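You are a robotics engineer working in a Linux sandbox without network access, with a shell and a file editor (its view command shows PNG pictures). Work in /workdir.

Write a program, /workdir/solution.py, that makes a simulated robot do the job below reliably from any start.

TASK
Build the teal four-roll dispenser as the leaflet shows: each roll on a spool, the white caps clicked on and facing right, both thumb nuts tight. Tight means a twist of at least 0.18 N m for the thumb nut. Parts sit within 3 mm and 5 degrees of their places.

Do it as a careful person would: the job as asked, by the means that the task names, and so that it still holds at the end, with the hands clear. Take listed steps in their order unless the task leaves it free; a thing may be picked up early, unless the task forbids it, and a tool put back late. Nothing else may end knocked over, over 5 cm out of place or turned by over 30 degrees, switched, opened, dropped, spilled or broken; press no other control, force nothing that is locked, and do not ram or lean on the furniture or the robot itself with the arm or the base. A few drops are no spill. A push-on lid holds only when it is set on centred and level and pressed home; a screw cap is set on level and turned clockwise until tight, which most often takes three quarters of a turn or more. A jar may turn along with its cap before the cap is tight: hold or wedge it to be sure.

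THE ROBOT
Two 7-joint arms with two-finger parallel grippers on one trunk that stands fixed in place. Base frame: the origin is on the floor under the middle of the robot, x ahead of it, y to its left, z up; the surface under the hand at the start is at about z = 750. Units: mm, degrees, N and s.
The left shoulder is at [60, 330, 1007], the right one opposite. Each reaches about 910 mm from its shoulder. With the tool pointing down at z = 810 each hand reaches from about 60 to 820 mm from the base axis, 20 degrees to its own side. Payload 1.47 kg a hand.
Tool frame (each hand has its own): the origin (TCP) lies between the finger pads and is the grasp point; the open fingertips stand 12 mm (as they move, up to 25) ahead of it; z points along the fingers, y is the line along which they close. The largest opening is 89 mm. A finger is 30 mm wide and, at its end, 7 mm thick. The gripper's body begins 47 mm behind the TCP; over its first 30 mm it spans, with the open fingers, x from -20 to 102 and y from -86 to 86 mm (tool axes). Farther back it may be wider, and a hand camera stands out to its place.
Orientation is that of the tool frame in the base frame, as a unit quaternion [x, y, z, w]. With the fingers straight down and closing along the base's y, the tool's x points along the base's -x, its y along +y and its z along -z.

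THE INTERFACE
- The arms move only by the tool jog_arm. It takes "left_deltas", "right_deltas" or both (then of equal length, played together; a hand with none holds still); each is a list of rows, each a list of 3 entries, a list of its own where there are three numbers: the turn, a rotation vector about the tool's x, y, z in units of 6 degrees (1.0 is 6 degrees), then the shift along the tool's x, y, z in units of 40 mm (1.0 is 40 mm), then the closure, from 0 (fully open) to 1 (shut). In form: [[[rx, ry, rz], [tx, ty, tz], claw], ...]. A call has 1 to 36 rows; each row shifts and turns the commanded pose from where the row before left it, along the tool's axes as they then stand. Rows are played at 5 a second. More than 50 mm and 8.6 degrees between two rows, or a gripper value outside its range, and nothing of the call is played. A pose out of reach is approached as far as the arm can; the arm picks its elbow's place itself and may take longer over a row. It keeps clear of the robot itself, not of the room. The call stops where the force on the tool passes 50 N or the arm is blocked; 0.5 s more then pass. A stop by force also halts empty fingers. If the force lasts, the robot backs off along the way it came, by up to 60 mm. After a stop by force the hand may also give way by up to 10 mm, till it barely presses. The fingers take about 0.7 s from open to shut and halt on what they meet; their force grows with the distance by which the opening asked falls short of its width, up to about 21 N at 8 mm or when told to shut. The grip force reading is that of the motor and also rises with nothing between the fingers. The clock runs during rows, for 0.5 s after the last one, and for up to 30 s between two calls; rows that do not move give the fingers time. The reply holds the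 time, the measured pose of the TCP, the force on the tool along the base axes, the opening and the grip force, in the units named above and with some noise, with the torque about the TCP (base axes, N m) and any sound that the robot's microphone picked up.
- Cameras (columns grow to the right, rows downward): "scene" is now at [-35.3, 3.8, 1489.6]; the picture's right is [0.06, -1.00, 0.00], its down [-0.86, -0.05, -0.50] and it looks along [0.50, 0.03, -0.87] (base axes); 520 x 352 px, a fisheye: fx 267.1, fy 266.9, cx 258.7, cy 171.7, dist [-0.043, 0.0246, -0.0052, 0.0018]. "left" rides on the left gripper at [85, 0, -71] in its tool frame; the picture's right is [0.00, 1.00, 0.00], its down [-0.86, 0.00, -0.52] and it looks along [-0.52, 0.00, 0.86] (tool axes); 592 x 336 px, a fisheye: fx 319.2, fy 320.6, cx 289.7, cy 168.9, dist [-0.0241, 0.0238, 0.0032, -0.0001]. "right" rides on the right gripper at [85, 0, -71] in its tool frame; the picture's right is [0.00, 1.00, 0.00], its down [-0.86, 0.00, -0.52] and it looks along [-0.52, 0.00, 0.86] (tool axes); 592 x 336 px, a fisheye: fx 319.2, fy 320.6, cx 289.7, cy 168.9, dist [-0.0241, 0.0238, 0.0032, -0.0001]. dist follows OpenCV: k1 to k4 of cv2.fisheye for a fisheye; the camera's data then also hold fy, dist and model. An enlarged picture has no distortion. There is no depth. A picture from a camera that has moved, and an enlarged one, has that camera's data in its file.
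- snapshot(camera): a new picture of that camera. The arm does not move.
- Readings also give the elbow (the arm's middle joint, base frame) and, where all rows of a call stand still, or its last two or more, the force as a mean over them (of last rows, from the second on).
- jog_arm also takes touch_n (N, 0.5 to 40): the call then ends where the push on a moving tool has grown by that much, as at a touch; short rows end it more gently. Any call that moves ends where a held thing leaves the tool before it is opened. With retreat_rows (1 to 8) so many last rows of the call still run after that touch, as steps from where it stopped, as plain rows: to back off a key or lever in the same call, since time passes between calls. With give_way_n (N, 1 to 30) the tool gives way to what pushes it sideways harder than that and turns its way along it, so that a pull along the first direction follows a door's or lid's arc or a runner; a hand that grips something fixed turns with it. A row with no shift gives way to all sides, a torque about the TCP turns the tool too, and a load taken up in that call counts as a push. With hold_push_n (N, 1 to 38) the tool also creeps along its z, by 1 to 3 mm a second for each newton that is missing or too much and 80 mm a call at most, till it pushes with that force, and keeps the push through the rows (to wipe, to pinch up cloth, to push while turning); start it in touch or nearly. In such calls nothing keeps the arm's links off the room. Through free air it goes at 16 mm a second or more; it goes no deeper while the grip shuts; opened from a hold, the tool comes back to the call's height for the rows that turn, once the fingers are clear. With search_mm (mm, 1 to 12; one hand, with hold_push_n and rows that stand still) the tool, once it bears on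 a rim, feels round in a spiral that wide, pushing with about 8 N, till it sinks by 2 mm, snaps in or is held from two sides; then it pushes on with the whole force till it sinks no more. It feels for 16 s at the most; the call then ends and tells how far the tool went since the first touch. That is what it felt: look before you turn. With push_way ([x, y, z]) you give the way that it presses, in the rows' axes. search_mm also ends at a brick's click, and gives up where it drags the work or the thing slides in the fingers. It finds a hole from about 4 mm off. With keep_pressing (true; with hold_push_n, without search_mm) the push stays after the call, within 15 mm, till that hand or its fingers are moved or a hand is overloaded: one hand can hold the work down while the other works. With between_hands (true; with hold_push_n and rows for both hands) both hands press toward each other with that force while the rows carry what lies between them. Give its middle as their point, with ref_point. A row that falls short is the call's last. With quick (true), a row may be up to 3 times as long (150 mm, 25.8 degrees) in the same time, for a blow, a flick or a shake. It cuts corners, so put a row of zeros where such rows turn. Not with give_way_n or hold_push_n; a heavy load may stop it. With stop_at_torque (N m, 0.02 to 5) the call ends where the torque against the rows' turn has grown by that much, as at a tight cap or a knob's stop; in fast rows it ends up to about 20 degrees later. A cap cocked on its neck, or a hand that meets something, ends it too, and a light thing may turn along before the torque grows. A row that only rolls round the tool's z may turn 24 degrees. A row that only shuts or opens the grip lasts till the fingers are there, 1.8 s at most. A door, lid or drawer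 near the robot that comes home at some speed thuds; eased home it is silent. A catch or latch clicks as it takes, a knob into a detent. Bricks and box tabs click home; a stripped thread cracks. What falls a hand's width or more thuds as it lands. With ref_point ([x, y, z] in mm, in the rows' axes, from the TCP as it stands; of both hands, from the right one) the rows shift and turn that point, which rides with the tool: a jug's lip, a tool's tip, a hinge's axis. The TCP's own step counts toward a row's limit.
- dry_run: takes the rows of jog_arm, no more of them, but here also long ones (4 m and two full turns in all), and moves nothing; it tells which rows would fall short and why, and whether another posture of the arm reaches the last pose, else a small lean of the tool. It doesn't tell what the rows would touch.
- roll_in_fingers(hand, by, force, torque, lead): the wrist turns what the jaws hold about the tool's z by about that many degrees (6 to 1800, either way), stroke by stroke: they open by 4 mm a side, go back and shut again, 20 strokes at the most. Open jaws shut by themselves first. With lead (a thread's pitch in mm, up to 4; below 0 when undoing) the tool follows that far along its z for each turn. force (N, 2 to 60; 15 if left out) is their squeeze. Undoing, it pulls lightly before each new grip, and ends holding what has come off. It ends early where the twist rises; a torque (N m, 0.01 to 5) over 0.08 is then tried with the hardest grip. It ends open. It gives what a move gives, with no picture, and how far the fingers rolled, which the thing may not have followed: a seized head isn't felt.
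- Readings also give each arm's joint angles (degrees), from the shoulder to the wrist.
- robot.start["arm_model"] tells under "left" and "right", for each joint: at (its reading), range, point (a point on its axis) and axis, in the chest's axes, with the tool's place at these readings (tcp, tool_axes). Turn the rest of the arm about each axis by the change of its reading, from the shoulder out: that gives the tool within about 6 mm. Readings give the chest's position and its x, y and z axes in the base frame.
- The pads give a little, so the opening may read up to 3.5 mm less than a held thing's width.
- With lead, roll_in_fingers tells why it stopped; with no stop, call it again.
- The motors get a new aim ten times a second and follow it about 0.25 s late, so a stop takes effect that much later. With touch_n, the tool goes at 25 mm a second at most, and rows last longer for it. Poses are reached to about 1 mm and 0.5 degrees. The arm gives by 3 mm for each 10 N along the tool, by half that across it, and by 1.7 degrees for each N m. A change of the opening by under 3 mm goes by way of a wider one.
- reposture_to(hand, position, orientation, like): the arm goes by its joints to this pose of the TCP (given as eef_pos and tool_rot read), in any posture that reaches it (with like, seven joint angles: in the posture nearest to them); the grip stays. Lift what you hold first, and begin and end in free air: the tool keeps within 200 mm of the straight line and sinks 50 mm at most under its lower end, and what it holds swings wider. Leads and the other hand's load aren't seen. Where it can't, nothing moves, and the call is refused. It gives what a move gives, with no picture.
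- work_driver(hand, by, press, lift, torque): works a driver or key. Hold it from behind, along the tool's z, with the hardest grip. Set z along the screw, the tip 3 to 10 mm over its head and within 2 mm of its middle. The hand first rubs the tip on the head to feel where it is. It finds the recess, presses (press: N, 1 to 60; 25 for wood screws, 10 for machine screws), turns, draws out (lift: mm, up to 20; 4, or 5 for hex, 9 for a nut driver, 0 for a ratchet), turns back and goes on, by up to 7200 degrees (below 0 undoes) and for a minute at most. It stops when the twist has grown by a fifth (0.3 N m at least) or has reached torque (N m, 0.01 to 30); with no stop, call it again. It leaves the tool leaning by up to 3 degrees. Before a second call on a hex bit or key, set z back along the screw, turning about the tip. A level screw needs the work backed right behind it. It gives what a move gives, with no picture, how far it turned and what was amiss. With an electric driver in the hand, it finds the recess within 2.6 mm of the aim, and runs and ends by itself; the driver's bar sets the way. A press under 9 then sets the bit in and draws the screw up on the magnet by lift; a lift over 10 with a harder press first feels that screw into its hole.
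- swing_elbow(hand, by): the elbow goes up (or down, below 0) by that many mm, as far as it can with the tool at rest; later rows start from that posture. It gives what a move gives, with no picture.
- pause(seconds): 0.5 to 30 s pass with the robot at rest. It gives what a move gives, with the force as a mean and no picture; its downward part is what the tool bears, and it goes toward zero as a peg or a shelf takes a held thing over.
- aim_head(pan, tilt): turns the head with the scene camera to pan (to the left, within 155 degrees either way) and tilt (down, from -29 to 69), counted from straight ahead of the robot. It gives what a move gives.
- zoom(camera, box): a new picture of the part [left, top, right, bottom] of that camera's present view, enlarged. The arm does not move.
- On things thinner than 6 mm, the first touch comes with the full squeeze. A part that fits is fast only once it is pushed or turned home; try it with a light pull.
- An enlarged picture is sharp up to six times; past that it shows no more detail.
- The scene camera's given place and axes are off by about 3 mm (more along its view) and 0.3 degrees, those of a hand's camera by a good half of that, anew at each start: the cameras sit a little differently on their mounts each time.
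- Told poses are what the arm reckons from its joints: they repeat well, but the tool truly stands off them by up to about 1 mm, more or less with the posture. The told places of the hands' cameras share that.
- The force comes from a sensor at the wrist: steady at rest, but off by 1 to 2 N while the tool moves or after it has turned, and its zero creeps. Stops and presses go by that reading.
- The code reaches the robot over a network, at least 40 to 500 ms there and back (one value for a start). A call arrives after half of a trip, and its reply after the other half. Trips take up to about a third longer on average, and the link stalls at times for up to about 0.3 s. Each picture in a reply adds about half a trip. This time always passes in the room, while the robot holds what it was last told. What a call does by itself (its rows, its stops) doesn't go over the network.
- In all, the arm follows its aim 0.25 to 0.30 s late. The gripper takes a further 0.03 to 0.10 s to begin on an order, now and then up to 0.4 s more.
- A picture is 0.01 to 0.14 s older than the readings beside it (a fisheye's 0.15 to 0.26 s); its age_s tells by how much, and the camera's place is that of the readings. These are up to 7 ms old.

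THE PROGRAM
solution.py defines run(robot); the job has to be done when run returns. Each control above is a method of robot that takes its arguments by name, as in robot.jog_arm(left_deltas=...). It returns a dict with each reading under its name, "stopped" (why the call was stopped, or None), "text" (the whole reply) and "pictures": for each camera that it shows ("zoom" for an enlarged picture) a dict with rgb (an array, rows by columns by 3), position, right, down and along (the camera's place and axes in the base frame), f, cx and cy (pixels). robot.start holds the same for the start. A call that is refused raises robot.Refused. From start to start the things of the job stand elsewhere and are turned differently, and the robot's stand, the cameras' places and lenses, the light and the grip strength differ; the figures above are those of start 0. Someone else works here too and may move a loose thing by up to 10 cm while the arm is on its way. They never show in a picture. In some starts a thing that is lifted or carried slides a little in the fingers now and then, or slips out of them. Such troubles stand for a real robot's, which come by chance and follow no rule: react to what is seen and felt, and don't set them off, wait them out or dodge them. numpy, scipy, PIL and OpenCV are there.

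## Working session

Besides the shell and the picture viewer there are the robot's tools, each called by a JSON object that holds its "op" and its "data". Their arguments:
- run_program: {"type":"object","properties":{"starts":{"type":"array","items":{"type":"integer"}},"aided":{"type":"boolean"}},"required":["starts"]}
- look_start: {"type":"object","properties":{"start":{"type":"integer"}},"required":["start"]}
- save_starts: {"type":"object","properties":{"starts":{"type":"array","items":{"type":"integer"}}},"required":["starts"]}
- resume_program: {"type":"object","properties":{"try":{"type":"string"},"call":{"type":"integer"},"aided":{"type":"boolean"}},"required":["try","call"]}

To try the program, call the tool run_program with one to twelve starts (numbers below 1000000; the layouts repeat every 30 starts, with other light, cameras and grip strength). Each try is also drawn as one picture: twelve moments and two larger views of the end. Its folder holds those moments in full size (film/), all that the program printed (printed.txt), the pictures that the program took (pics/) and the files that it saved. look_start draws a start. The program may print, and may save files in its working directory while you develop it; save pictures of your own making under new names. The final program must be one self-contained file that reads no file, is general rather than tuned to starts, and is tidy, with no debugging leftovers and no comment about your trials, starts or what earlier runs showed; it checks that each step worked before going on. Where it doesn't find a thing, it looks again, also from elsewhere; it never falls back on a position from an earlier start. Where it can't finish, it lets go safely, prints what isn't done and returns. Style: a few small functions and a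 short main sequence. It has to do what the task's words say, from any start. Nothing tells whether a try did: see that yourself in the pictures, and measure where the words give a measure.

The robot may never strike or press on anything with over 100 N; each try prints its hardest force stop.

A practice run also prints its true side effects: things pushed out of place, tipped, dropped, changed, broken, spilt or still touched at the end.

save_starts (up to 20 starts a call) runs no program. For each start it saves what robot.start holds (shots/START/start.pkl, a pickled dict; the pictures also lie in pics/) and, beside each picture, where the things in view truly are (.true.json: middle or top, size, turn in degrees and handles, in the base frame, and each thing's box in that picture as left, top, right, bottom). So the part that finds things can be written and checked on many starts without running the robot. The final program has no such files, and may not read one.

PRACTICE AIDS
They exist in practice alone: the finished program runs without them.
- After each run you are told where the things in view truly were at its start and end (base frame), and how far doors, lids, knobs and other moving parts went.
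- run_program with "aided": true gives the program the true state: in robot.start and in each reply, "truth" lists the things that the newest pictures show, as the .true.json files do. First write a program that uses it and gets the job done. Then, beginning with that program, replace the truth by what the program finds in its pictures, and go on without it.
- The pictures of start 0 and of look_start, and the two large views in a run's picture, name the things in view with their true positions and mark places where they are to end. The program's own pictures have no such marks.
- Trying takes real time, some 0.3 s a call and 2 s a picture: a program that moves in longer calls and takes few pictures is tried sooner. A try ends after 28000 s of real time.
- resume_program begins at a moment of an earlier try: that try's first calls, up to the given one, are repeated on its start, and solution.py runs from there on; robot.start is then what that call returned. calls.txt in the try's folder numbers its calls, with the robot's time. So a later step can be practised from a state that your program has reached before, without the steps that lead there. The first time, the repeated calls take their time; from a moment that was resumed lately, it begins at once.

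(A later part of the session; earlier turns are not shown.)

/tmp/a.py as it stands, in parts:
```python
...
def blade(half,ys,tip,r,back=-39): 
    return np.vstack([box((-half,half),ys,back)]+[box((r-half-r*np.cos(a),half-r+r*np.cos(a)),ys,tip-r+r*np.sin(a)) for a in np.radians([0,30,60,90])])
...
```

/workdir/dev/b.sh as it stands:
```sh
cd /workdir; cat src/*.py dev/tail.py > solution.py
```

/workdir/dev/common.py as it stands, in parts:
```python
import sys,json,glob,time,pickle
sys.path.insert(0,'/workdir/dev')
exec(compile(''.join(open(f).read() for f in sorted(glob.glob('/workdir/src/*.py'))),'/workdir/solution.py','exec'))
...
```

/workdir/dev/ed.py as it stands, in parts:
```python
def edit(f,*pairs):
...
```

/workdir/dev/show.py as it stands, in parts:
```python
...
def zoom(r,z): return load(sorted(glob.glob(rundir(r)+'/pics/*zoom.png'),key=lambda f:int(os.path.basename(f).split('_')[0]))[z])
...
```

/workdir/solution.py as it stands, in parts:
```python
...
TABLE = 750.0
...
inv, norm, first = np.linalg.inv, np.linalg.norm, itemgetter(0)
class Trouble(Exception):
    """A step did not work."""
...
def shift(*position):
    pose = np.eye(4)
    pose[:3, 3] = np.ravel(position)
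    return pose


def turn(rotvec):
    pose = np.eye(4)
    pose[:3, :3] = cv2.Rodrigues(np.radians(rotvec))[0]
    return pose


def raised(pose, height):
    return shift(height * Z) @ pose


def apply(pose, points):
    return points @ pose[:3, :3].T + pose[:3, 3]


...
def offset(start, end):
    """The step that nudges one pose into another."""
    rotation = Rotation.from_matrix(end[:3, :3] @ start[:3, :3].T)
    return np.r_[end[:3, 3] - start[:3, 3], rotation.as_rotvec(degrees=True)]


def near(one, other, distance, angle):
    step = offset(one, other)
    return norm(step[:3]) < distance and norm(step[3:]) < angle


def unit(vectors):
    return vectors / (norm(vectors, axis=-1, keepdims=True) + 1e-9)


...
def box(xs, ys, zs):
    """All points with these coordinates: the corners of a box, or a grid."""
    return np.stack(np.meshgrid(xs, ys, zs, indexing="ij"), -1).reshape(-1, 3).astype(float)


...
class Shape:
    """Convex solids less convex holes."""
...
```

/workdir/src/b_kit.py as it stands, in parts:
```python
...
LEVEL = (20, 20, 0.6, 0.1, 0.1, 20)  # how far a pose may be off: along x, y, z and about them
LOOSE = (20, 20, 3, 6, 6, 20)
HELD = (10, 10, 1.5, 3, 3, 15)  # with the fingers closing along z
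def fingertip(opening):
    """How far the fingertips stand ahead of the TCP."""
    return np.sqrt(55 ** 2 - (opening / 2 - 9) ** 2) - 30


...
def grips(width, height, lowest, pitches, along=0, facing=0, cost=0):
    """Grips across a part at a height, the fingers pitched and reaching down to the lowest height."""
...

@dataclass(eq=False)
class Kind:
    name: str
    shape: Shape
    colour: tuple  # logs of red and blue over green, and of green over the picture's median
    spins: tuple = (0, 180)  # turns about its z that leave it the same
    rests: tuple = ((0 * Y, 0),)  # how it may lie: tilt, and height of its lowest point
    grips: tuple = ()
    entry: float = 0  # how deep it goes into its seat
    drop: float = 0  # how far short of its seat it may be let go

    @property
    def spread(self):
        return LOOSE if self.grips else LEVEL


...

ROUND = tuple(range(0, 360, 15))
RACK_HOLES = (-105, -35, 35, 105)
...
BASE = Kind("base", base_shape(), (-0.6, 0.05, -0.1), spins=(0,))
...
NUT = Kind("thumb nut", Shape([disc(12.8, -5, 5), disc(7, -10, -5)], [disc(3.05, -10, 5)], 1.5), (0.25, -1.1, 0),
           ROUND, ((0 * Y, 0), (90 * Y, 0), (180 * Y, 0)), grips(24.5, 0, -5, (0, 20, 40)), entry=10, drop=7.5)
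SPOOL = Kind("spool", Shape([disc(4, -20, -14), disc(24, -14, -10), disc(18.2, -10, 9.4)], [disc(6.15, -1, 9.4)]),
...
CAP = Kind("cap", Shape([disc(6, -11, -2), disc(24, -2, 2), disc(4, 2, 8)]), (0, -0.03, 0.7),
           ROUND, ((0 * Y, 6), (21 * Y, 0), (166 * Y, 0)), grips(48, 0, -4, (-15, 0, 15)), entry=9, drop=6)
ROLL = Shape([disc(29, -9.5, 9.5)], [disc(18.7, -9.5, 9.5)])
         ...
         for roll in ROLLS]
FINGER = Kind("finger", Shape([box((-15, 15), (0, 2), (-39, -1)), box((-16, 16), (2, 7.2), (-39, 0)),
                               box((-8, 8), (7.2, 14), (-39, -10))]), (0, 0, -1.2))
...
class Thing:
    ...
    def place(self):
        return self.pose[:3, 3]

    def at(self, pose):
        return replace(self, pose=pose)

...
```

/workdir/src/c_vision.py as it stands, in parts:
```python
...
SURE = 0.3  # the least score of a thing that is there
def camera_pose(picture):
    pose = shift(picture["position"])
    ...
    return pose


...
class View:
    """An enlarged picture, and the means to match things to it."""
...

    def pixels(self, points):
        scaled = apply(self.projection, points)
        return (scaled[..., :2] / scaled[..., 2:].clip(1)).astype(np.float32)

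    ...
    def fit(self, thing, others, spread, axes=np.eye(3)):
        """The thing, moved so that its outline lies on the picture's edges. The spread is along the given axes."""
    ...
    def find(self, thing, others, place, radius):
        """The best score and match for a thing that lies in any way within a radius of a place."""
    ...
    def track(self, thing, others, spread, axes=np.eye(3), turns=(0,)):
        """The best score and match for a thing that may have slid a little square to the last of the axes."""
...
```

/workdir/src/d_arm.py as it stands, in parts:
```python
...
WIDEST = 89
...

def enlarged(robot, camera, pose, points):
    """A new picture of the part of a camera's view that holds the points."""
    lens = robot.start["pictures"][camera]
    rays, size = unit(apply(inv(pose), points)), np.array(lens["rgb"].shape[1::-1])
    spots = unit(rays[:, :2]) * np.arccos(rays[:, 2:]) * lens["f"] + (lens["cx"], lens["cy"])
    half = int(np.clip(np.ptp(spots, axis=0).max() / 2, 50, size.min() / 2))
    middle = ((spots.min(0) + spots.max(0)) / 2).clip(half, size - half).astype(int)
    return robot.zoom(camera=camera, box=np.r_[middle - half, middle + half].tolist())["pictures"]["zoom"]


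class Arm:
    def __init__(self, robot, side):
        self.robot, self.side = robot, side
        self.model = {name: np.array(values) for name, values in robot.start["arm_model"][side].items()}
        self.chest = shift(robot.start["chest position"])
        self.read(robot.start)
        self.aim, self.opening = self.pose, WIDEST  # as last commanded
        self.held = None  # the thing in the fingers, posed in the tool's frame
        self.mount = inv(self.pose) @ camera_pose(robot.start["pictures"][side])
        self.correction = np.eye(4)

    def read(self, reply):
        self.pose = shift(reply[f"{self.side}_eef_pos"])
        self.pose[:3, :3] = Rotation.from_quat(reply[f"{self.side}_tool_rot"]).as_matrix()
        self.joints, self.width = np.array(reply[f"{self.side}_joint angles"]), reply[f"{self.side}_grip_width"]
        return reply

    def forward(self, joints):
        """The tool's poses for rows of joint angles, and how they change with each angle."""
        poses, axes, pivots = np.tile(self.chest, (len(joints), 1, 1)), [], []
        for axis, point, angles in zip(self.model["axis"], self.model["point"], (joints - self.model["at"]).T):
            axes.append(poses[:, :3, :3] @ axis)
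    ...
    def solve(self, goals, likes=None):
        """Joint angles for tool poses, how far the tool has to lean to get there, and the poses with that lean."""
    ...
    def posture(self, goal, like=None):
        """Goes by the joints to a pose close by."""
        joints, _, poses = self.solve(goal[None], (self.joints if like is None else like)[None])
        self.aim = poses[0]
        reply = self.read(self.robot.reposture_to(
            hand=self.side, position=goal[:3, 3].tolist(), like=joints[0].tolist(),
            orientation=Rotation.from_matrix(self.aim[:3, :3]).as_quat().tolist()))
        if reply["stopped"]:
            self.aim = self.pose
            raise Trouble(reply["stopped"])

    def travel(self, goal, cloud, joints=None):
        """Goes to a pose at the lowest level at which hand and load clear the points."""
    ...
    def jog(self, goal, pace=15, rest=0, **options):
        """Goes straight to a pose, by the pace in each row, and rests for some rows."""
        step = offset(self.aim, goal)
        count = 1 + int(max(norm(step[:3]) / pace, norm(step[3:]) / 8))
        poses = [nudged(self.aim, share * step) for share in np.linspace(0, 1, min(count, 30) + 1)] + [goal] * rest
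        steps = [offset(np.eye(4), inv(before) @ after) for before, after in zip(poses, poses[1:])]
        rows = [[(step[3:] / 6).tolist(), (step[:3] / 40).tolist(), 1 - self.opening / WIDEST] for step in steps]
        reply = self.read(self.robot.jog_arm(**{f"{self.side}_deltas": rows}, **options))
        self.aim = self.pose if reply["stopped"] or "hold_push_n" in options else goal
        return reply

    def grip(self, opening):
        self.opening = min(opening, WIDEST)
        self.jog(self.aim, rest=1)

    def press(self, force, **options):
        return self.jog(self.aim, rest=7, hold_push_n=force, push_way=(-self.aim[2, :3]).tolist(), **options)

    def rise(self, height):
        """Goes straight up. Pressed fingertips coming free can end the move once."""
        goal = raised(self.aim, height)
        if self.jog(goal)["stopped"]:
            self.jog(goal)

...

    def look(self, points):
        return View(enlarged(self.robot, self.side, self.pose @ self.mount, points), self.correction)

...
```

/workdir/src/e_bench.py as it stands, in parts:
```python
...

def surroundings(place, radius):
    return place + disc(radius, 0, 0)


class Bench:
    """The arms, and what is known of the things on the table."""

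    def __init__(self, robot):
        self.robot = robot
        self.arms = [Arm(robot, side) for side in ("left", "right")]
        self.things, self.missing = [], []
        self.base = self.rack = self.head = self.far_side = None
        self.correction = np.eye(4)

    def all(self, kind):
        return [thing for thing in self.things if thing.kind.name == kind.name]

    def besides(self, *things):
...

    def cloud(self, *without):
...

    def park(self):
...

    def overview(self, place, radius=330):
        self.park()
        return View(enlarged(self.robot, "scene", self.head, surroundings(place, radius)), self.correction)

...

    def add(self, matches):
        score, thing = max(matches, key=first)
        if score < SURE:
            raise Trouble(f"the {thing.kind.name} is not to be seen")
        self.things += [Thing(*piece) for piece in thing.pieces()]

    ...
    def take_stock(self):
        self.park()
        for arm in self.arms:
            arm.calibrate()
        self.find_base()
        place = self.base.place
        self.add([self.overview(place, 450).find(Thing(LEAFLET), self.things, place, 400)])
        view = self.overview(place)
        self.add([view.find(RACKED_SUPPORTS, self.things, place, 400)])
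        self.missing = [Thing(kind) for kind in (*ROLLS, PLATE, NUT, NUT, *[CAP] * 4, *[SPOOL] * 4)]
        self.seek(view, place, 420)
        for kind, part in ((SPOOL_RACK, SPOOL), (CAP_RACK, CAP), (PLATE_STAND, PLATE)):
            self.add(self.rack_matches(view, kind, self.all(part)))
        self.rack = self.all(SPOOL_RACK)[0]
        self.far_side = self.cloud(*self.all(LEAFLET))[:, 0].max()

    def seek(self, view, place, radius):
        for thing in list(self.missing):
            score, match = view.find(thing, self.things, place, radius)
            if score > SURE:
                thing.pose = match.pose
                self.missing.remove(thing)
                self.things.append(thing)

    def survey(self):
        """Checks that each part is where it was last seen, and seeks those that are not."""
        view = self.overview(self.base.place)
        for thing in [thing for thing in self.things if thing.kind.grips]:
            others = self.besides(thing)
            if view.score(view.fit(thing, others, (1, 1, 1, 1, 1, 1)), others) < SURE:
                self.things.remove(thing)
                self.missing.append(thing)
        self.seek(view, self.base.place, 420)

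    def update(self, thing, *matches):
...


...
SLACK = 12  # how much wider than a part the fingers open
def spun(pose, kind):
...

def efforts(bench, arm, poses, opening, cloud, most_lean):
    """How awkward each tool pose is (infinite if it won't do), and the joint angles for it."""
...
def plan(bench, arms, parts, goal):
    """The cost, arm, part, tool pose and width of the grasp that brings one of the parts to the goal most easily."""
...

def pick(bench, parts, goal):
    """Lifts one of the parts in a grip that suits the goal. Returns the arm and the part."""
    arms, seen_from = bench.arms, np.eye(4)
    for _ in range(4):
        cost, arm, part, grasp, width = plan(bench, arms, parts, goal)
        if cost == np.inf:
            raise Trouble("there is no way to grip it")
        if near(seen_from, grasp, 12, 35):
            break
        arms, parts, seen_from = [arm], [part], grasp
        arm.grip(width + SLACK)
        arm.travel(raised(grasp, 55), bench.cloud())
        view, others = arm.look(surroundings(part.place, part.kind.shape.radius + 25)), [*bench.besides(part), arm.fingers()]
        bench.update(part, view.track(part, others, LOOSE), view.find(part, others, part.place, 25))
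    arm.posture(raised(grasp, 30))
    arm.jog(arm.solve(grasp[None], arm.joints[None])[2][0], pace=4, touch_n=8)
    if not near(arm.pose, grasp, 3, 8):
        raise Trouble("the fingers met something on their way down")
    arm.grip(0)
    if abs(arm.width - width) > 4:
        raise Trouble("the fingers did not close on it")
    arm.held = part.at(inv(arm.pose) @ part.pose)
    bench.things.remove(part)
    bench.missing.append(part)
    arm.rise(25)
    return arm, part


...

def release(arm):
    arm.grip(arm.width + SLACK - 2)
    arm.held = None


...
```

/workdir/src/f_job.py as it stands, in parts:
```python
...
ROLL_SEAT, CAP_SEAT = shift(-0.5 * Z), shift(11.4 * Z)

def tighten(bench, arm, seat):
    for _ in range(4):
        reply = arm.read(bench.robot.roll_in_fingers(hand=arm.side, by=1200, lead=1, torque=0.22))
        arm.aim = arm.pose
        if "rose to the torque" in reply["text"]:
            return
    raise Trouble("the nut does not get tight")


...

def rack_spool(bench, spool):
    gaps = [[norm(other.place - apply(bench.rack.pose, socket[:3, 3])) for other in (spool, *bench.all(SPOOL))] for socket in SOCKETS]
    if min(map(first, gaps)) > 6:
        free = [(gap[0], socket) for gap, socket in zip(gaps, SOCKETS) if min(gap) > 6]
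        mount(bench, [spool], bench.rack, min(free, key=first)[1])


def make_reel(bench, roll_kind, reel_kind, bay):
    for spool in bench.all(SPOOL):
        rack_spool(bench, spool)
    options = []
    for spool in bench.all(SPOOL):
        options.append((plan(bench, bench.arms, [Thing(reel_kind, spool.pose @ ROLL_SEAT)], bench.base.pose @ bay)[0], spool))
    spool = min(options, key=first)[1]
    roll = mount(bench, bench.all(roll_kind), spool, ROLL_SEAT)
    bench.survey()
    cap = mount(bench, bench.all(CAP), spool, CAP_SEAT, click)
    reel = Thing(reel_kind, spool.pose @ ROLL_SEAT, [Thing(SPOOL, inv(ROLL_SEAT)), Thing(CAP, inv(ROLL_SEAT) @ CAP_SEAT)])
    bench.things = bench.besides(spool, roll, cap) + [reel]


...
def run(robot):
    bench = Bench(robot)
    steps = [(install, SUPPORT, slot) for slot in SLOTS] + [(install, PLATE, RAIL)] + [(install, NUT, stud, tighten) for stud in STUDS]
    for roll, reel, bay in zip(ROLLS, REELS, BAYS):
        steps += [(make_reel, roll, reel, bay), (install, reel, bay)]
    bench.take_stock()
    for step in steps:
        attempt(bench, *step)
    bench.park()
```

View /workdir/pics/m.png

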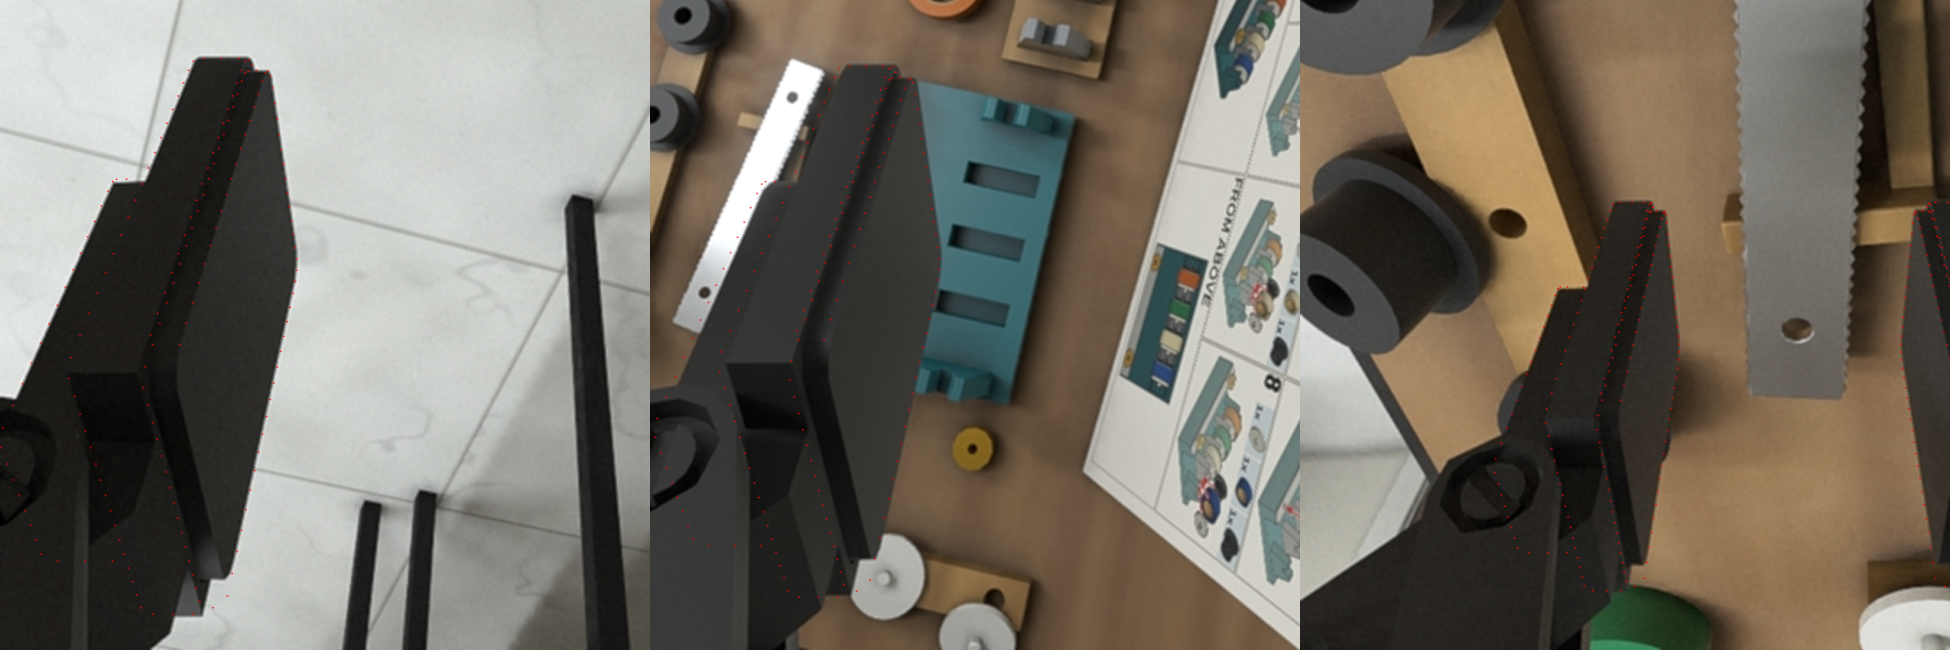

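```bash
cd /workdir && python - <<'EOF'
import sys; sys.path.insert(0,'/workdir/dev')
from ed import edit
edit('src/b_kit.py',('FINGER = Kind','\n\n@dataclass(eq=False)\nclass Thing'),'FINGER = Kind("finger", Shape([blade(15, (0, 2), -1), blade(16, (2, 7.2), 0), blade(8, (7.2, 14), -9.5)]), (0, 0, -1.2))\n',
'ROUND = tuple','''def blade(half, ys, tip):
    """A layer of a finger, with its rounded tip."""
    arc = 2.7 * (1 - np.array([[np.cos(a), np.sin(a)] for a in np.radians([0, 30, 60, 90])]))
    return np.vstack([box((-half, half), ys, -39)] + [box((x - half, half - x), ys, tip - z) for x, z in arc])


ROUND = tuple''',
'''it may be let go
''','''it may be let go
    proud: float = 0  # how far short of its seat it stays until it is fastened
''','entry=10, drop=7.5)','entry=10, drop=7.5, proud=5.5)','entry=9, drop=6)','entry=9, drop=6, proud=4)')
edit('src/d_arm.py',('def enlarged(','class Arm'),'''def enlarged(robot, camera, share=1.0):
    """A new picture of the square in the middle of a camera's view that takes up a share of its height."""
    size = np.array(robot.start["pictures"][camera]["rgb"].shape[1::-1])
    square = np.r_[size - share * size[1], size + share * size[1]] / 2
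    return robot.zoom(camera=camera, box=square.astype(int).tolist())["pictures"]["zoom"]


''',
('    def look(self, points):',None),'''    def look(self):
        self.read(self.robot.pause(seconds=0.6))
        picture = enlarged(self.robot, self.side)
        self.pose = camera_pose(picture) @ inv(self.mount)
        return View(picture, self.correction)

    def calibrate(self):
        """Finds how the hand's camera really sits, from the sight of the fingers."""
        self.grip(50)
        view = self.look()
        seen = fingers = self.fingers()
        for _ in range(2):
            seen = view.track(seen, (), (3, 3, 3, 0.02, 0.02, 0.02), view.pose[:3, :3])[1]
        self.correction = view.correction(seen, fingers)


''',
'''reply[f"{self.side}_grip_width"]
        return reply''','''reply[f"{self.side}_grip_width"]
        if reply["stopped"]:
            self.aim = self.pose
        if self.held and self.width < 8:
            self.held = None
            raise Trouble("it slipped out of the fingers")
        return reply''',
'''        self.read(robot.start)
        self.aim, self.opening = self.pose, WIDEST  # as last commanded
        self.held = None  # the thing in the fingers, posed in the tool's frame
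''','''        self.held = None  # the thing in the fingers, posed in the tool's frame
        self.read(robot.start)
        self.aim, self.opening = self.pose, WIDEST  # as last commanded
''',
'''            self.aim = self.pose
            raise Trouble(reply["stopped"])''','''            raise Trouble(reply["stopped"])''',
('        reply = self.read(self.robot.jog_arm','    def grip('),'''        self.aim = goal
        return self.read(self.robot.jog_arm(**{f"{self.side}_deltas": rows}, **options))

''',
('    def press(','    def rise('),'''    def press(self, force, **options):
        self.jog(self.aim, rest=7, hold_push_n=force, push_way=(-self.aim[2, :3]).tolist(), **options)
        self.aim = self.pose

''')
edit('src/c_vision.py','    def pixels(self, points):','''    def correction(self, seen, true):
        """The change to the camera's pose that would show a thing at its true place."""
        return inv(self.pose) @ true.pose @ inv(seen.pose) @ self.pose

    def pixels(self, points):''')
edit('src/e_bench.py',('def surroundings','class Bench'),'',
'self.base = self.rack = self.head = self.far_side','self.base = self.rack = self.far_side',
('    def overview(','    def add('),'''    def overview(self, share=0.56):
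        self.park()
        return View(enlarged(self.robot, "scene", share), self.correction)

    def face_base(self):
        """Turns the head till it sees the base, and then toward it. Returns the base as seen."""
        for pan in (-8, 35, -50):
            self.robot.aim_head(pan=pan, tilt=52)
            view = self.overview(0.75)
            score, base = view.find(Thing(BASE), (), apply(view.pose, Z * (TABLE - view.eye[2]) / view.pose[2, 2]), 400)
            if score > SURE:
                x, y, z = unit(apply(base.pose, 70 * Y) - view.eye)
                self.robot.aim_head(pan=float(np.degrees(np.arctan2(y, x))), tilt=float(2 - np.degrees(np.arcsin(z))))
                return base
        raise Trouble("the base is not to be seen")

    def find_base(self):
        """Measures the base with a hand's camera, and sets the head's camera right by that."""
        arm, self.base = self.arms[0], self.face_base()
        self.things.append(self.base)
        arm.travel(shift(self.base.place + 250 * Z + 80 * Y) @ turn(90 * Z) @ turn(180 * X), self.cloud())
        self.update(self.base, arm.look().find(self.base, [arm.fingers()], self.base.place, 30))
        view = self.overview()
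        seen = view.fit(view.find(self.base, (), self.base.place, 30)[1], (), (20, 20, 10, 0.1, 0.1, 20))
        self.correction = view.correction(seen, self.base)

''','self.overview(place, 450)','self.overview(0.75)','self.overview(place)','self.overview()','self.overview(self.base.place)','self.overview()',
'''            score, match = view.find(thing, self.things, place, radius)
''','''            expected = view.fit(thing, self.things, LOOSE)
            score, match = max((view.score(expected, self.things), expected), view.find(thing, self.things, place, radius), key=first)
''',
('def pick(',None),'''def easiest(bench, arm, poses, opening, cloud):
    """The index of the tool pose that is easiest to go to."""
    costs, joints = efforts(bench, arm, poses, opening, cloud, 1)
    if costs.min() == np.inf:
        raise Trouble("the hand has no room")
    return (costs + norm(joints - arm.joints, axis=1) / 100).argmin()


def seated(part, goal):
    steps = abs(np.array([offset(pose, part.pose) for pose in spun(raised(goal, part.kind.proud / 2), part.kind)]))
    return (steps < (2.5, 2.5, 2.5 + part.kind.proud / 2, 9, 9, 9)).all(1).any() and norm(part.pose[:3, 2] - goal[:3, 2]) < 0.08


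def approach(bench, parts, goal):
    """Picks one of the parts and looks at it from above its grasp. Returns arm, part, tool pose and width."""
    arms, seen_from = bench.arms, np.eye(4)
    for _ in range(5):
        cost, arm, part, grasp, width = plan(bench, arms, parts, goal)
        if cost == np.inf:
            break
        if near(seen_from, grasp, 12, 35):
            return arm, part, grasp, width
        arms, parts, seen_from = [arm], [part], grasp
        arm.grip(width + SLACK)
        arm.travel(raised(grasp, 55), bench.cloud())
        view, others = arm.look(), [*bench.besides(part), arm.fingers()]
        bench.update(part, view.track(part, others, LOOSE), view.find(part, others, part.place, 25))
    raise Trouble("there is no way to grip it")


def lift(bench, arm, part, grasp, width):
    arm.posture(raised(grasp, 30))
    arm.jog(arm.solve(grasp[None], arm.joints[None])[2][0], pace=4, touch_n=8)
    if not near(arm.pose, grasp, 3, 8):
        raise Trouble("the fingers met something on their way down")
    arm.grip(0)
    if abs(arm.width - width) > 4:
        raise Trouble("the fingers did not close on it")
    arm.held = part.at(inv(arm.pose) @ part.pose)
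    bench.things.remove(part)
    bench.missing.append(part)
    arm.rise(25)


def line_up(bench, arm, host, seat):
    """Looks at the held part and its seat together. Returns the tool pose that seats it."""
    view, fingers, held = arm.look(), arm.fingers(), arm.held.at(arm.pose @ arm.held.pose)
    bench.update(held, view.track(held, [*bench.things, fingers], HELD, arm.pose[:3, [2, 0, 1]], range(-24, 25, 4)))
    arm.held.pose = inv(arm.pose) @ held.pose
    bench.update(host, view.track(host, [*bench.besides(host), held, fingers], LEVEL))
    return host.pose @ seat @ inv(arm.held.pose)


def lower(arm, target):
    """Lowers the held part gently, and feels round for the way in if it bears too early. Tells if it went in."""
    kind = arm.held.kind
    arm.posture(raised(target, kind.entry + 5))
    arm.jog(raised(target, -1), pace=1.5, touch_n=4)
    if arm.pose[2, 3] > target[2, 3] + kind.drop:
        arm.press(8, search_mm=3)
    return arm.pose[2, 3] < target[2, 3] + kind.drop


def insert(bench, arm, host, seat):
    """Carries the held part to its seat and lowers it in."""
    seats, hover = spun(seat, arm.held.kind), max(arm.held.kind.entry + 12, 35)
    seat = seats[easiest(bench, arm, host.pose @ seats @ inv(arm.held.pose), arm.width + SLACK - 2, bench.cloud())]
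    arm.travel(raised(host.pose @ seat @ inv(arm.held.pose), hover), bench.cloud())
    for _ in range(5):
        target = line_up(bench, arm, host, seat)
        if near(arm.pose, raised(target, hover), 5, 4):
            if lower(arm, target):
                return
            arm.rise(15)
        arm.posture(raised(target, hover))
    raise Trouble("it does not go in")


def release(arm):
    arm.held = None
    arm.grip(arm.width + SLACK - 2)
    arm.rise(50)


def inspect(bench, arm, part, host, seat):
    view = arm.look()
    for thing, spread in ((host, LEVEL), (part, LOOSE)):
        bench.update(thing, view.track(thing, [*bench.besides(thing), arm.fingers()], spread))
    if not seated(part, host.pose @ seat):
        raise Trouble("it does not sit right")


def mount(bench, parts, host, seat):
    """Sees to it that one of the parts sits in a seat of the host. Returns it, and the arm that hovers over it."""
    goal = host.pose @ seat
    parts = [part for part in parts if norm(part.place - goal[:3, 3]) < 30] or parts
    arm, part, grasp, width = approach(bench, parts, goal)
    if not seated(part, goal):
        lift(bench, arm, part, grasp, width)
        insert(bench, arm, host, seat)
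        release(arm)
        part.pose = host.pose @ seat
        bench.missing.remove(part)
        bench.things.append(part)
        inspect(bench, arm, part, host, seat)
    return part, arm


''')
edit('src/f_job.py',('def tighten(','def rack_spool'),'''def reach(bench, arm, part, pose, opening):
    """Brings the hand down to a pose in the frame of a round part."""
    poses = spun(upright(part.pose), part.kind) @ pose
    pose = poses[easiest(bench, arm, poses, opening, bench.cloud(part))]
    arm.grip(opening)
    arm.travel(raised(pose, 30), bench.cloud())
    arm.jog(pose, pace=4, touch_n=8)


def upright(pose):
    return shift(pose[:3, 3])


def tighten(bench, arm, nut):
    reach(bench, arm, nut, NUT.grips[0].pose, NUT.grips[0].width + SLACK)
    for _ in range(5):
        reply = arm.read(bench.robot.roll_in_fingers(hand=arm.side, by=1200, lead=1, torque=0.22))
        arm.aim = arm.pose
        if "rose to the torque" in reply["text"]:
            return arm.rise(50)
    raise Trouble("the nut does not get tight")


def click(bench, arm, cap):
    reach(bench, arm, cap, shift(0, 0, 5 + fingertip(14)) @ turn(180 * X), 14)
    arm.press(20)
    arm.rise(50)


def install(bench, kind, seat):
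    part, arm = mount(bench, bench.all(kind), bench.base, seat)
    if kind is NUT:
        tighten(bench, arm, part)
        part.pose = bench.base.pose @ seat
        inspect(bench, arm, part, bench.base, seat)
    bench.things.remove(part)
    bench.base.fittings.append(part.at(seat))


''','(install, NUT, stud, tighten)','(install, NUT, stud)',
'''    roll = mount(bench, bench.all(roll_kind), spool, ROLL_SEAT)''','''    roll, _ = mount(bench, bench.all(roll_kind), spool, ROLL_SEAT)''',
'''    cap = mount(bench, bench.all(CAP), spool, CAP_SEAT, click)
''','''    cap, arm = mount(bench, bench.all(CAP), spool, CAP_SEAT)
    click(bench, arm, cap)
    inspect(bench, arm, cap, spool, CAP_SEAT)
''','''            release(arm)
            arm.rise(40)''','''            release(arm)''')
EOF
sh dev/b.sh; sed -i 's/ + \[(install, NUT, stud) for stud in STUDS\]//' solution.py
```

```text
(no output)
```

{"op": "run_program", "data": {"starts": [0], "aided": true}}

```text
start 0: the program ran to its end; ended at 45 s after 26 calls; force stops 0; side effects: none; picture: runs/024_start0/film.png
truly, at the start (base frame, mm): reel support middle [762.0, -122.0, 785.0], turned 180.0 degrees; reel support middle [720.0, -122.0, 785.0], turned 180.0 degrees; reel support middle [678.0, -122.0, 785.0], turned 180.0 degrees; tape spool middle [640.0, 133.0, 771.0], turned 180.0 degrees; orange tape roll middle [708.0, -33.0, 759.0], turned 180.0 degrees; tape spool middle [570.0, 133.0, 771.0], turned -180.0 degrees; green tape roll middle [298.0, 154.0, 759.0], turned -84.0 degrees; tape spool middle [497.0, 165.0, 765.0], turned 69.0 degrees; cream tape roll middle [817.0, 111.0, 759.0], turned -124.0 degrees; tape spool middle [430.0, 133.0, 771.0], turned -180.0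 degrees; blue tape roll middle [794.0, -39.0, 759.0], turned -103.0 degrees; tear plate middle [533.0, 59.0, 764.0], turned 172.0 degrees; spool cap middle [323.0, 43.0, 765.0], turned -180.0 degrees; spool cap middle [323.0, -27.0, 765.0], turned 180.0 degrees; spool cap middle [323.0, -97.0, 765.0], turned 180.0 degrees; spool cap middle [299.0, -162.0, 761.0], turned -174.0 degrees
truly, at the end (base frame, mm): reel support middle [762.0, -122.0, 785.0], turned 180.0 degrees; reel support middle [720.0, -122.0, 785.0], turned 180.0 degrees; reel support middle [678.0, -122.0, 785.0], turned 180.0 degrees; tape spool middle [640.0, 133.0, 771.0], turned 180.0 degrees; orange tape roll middle [708.0, -33.0, 759.0], turned 180.0 degrees; tape spool middle [570.0, 133.0, 771.0], turned -180.0 degrees; green tape roll middle [298.0, 154.0, 759.0], turned -84.0 degrees; tape spool middle [497.0, 165.0, 765.0], turned 69.0 degrees; cream tape roll middle [817.0, 111.0, 759.0], turned -124.0 degrees; tape spool middle [430.0, 133.0, 771.0], turned -180.0 degrees; blue tape roll middle [794.0, -39.0, 759.0], turned -103.0 degrees; tear plate middle [533.0, 59.0, 764.0], turned 172.0 degrees; spool cap middle [323.0, 43.0, 765.0], turned -180.0 degrees; spool cap middle [323.0, -27.0, 765.0], turned 180.0 degrees; spool cap middle [323.0, -97.0, 765.0], turned 180.0 degrees; spool cap middle [299.0, -162.0, 761.0], turned -174.0 degrees
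c9 z0 cal [ 0.5  0.8  1.3 -0.  -0.   0. ]
c12 z1 cal [ 2.2 -0.2 -4.2  0.  -0.   0. ]
c20 z3   see base 0.82 [ 536.8 -108.   749.7] t0.0 moved [-9.8 -4.9 -0.4] 
Traceback (most recent call last):
  File "solution.py", line 729, in take_stock
    self.add(self.rack_matches(view, kind, self.all(part)))
    ~~~~~~~~^^^^^^^^^^^^^^^^^^^^^^^^^^^^^^^^^^^^^^^^^^^^^^^
  File "solution.py", line 705, in add
    raise Trouble(f"the {thing.kind.name} is not to be seen")
<run_path>.Trouble: the plate stand is not to be seen
c26 z6 END t=41 cpu=28
```

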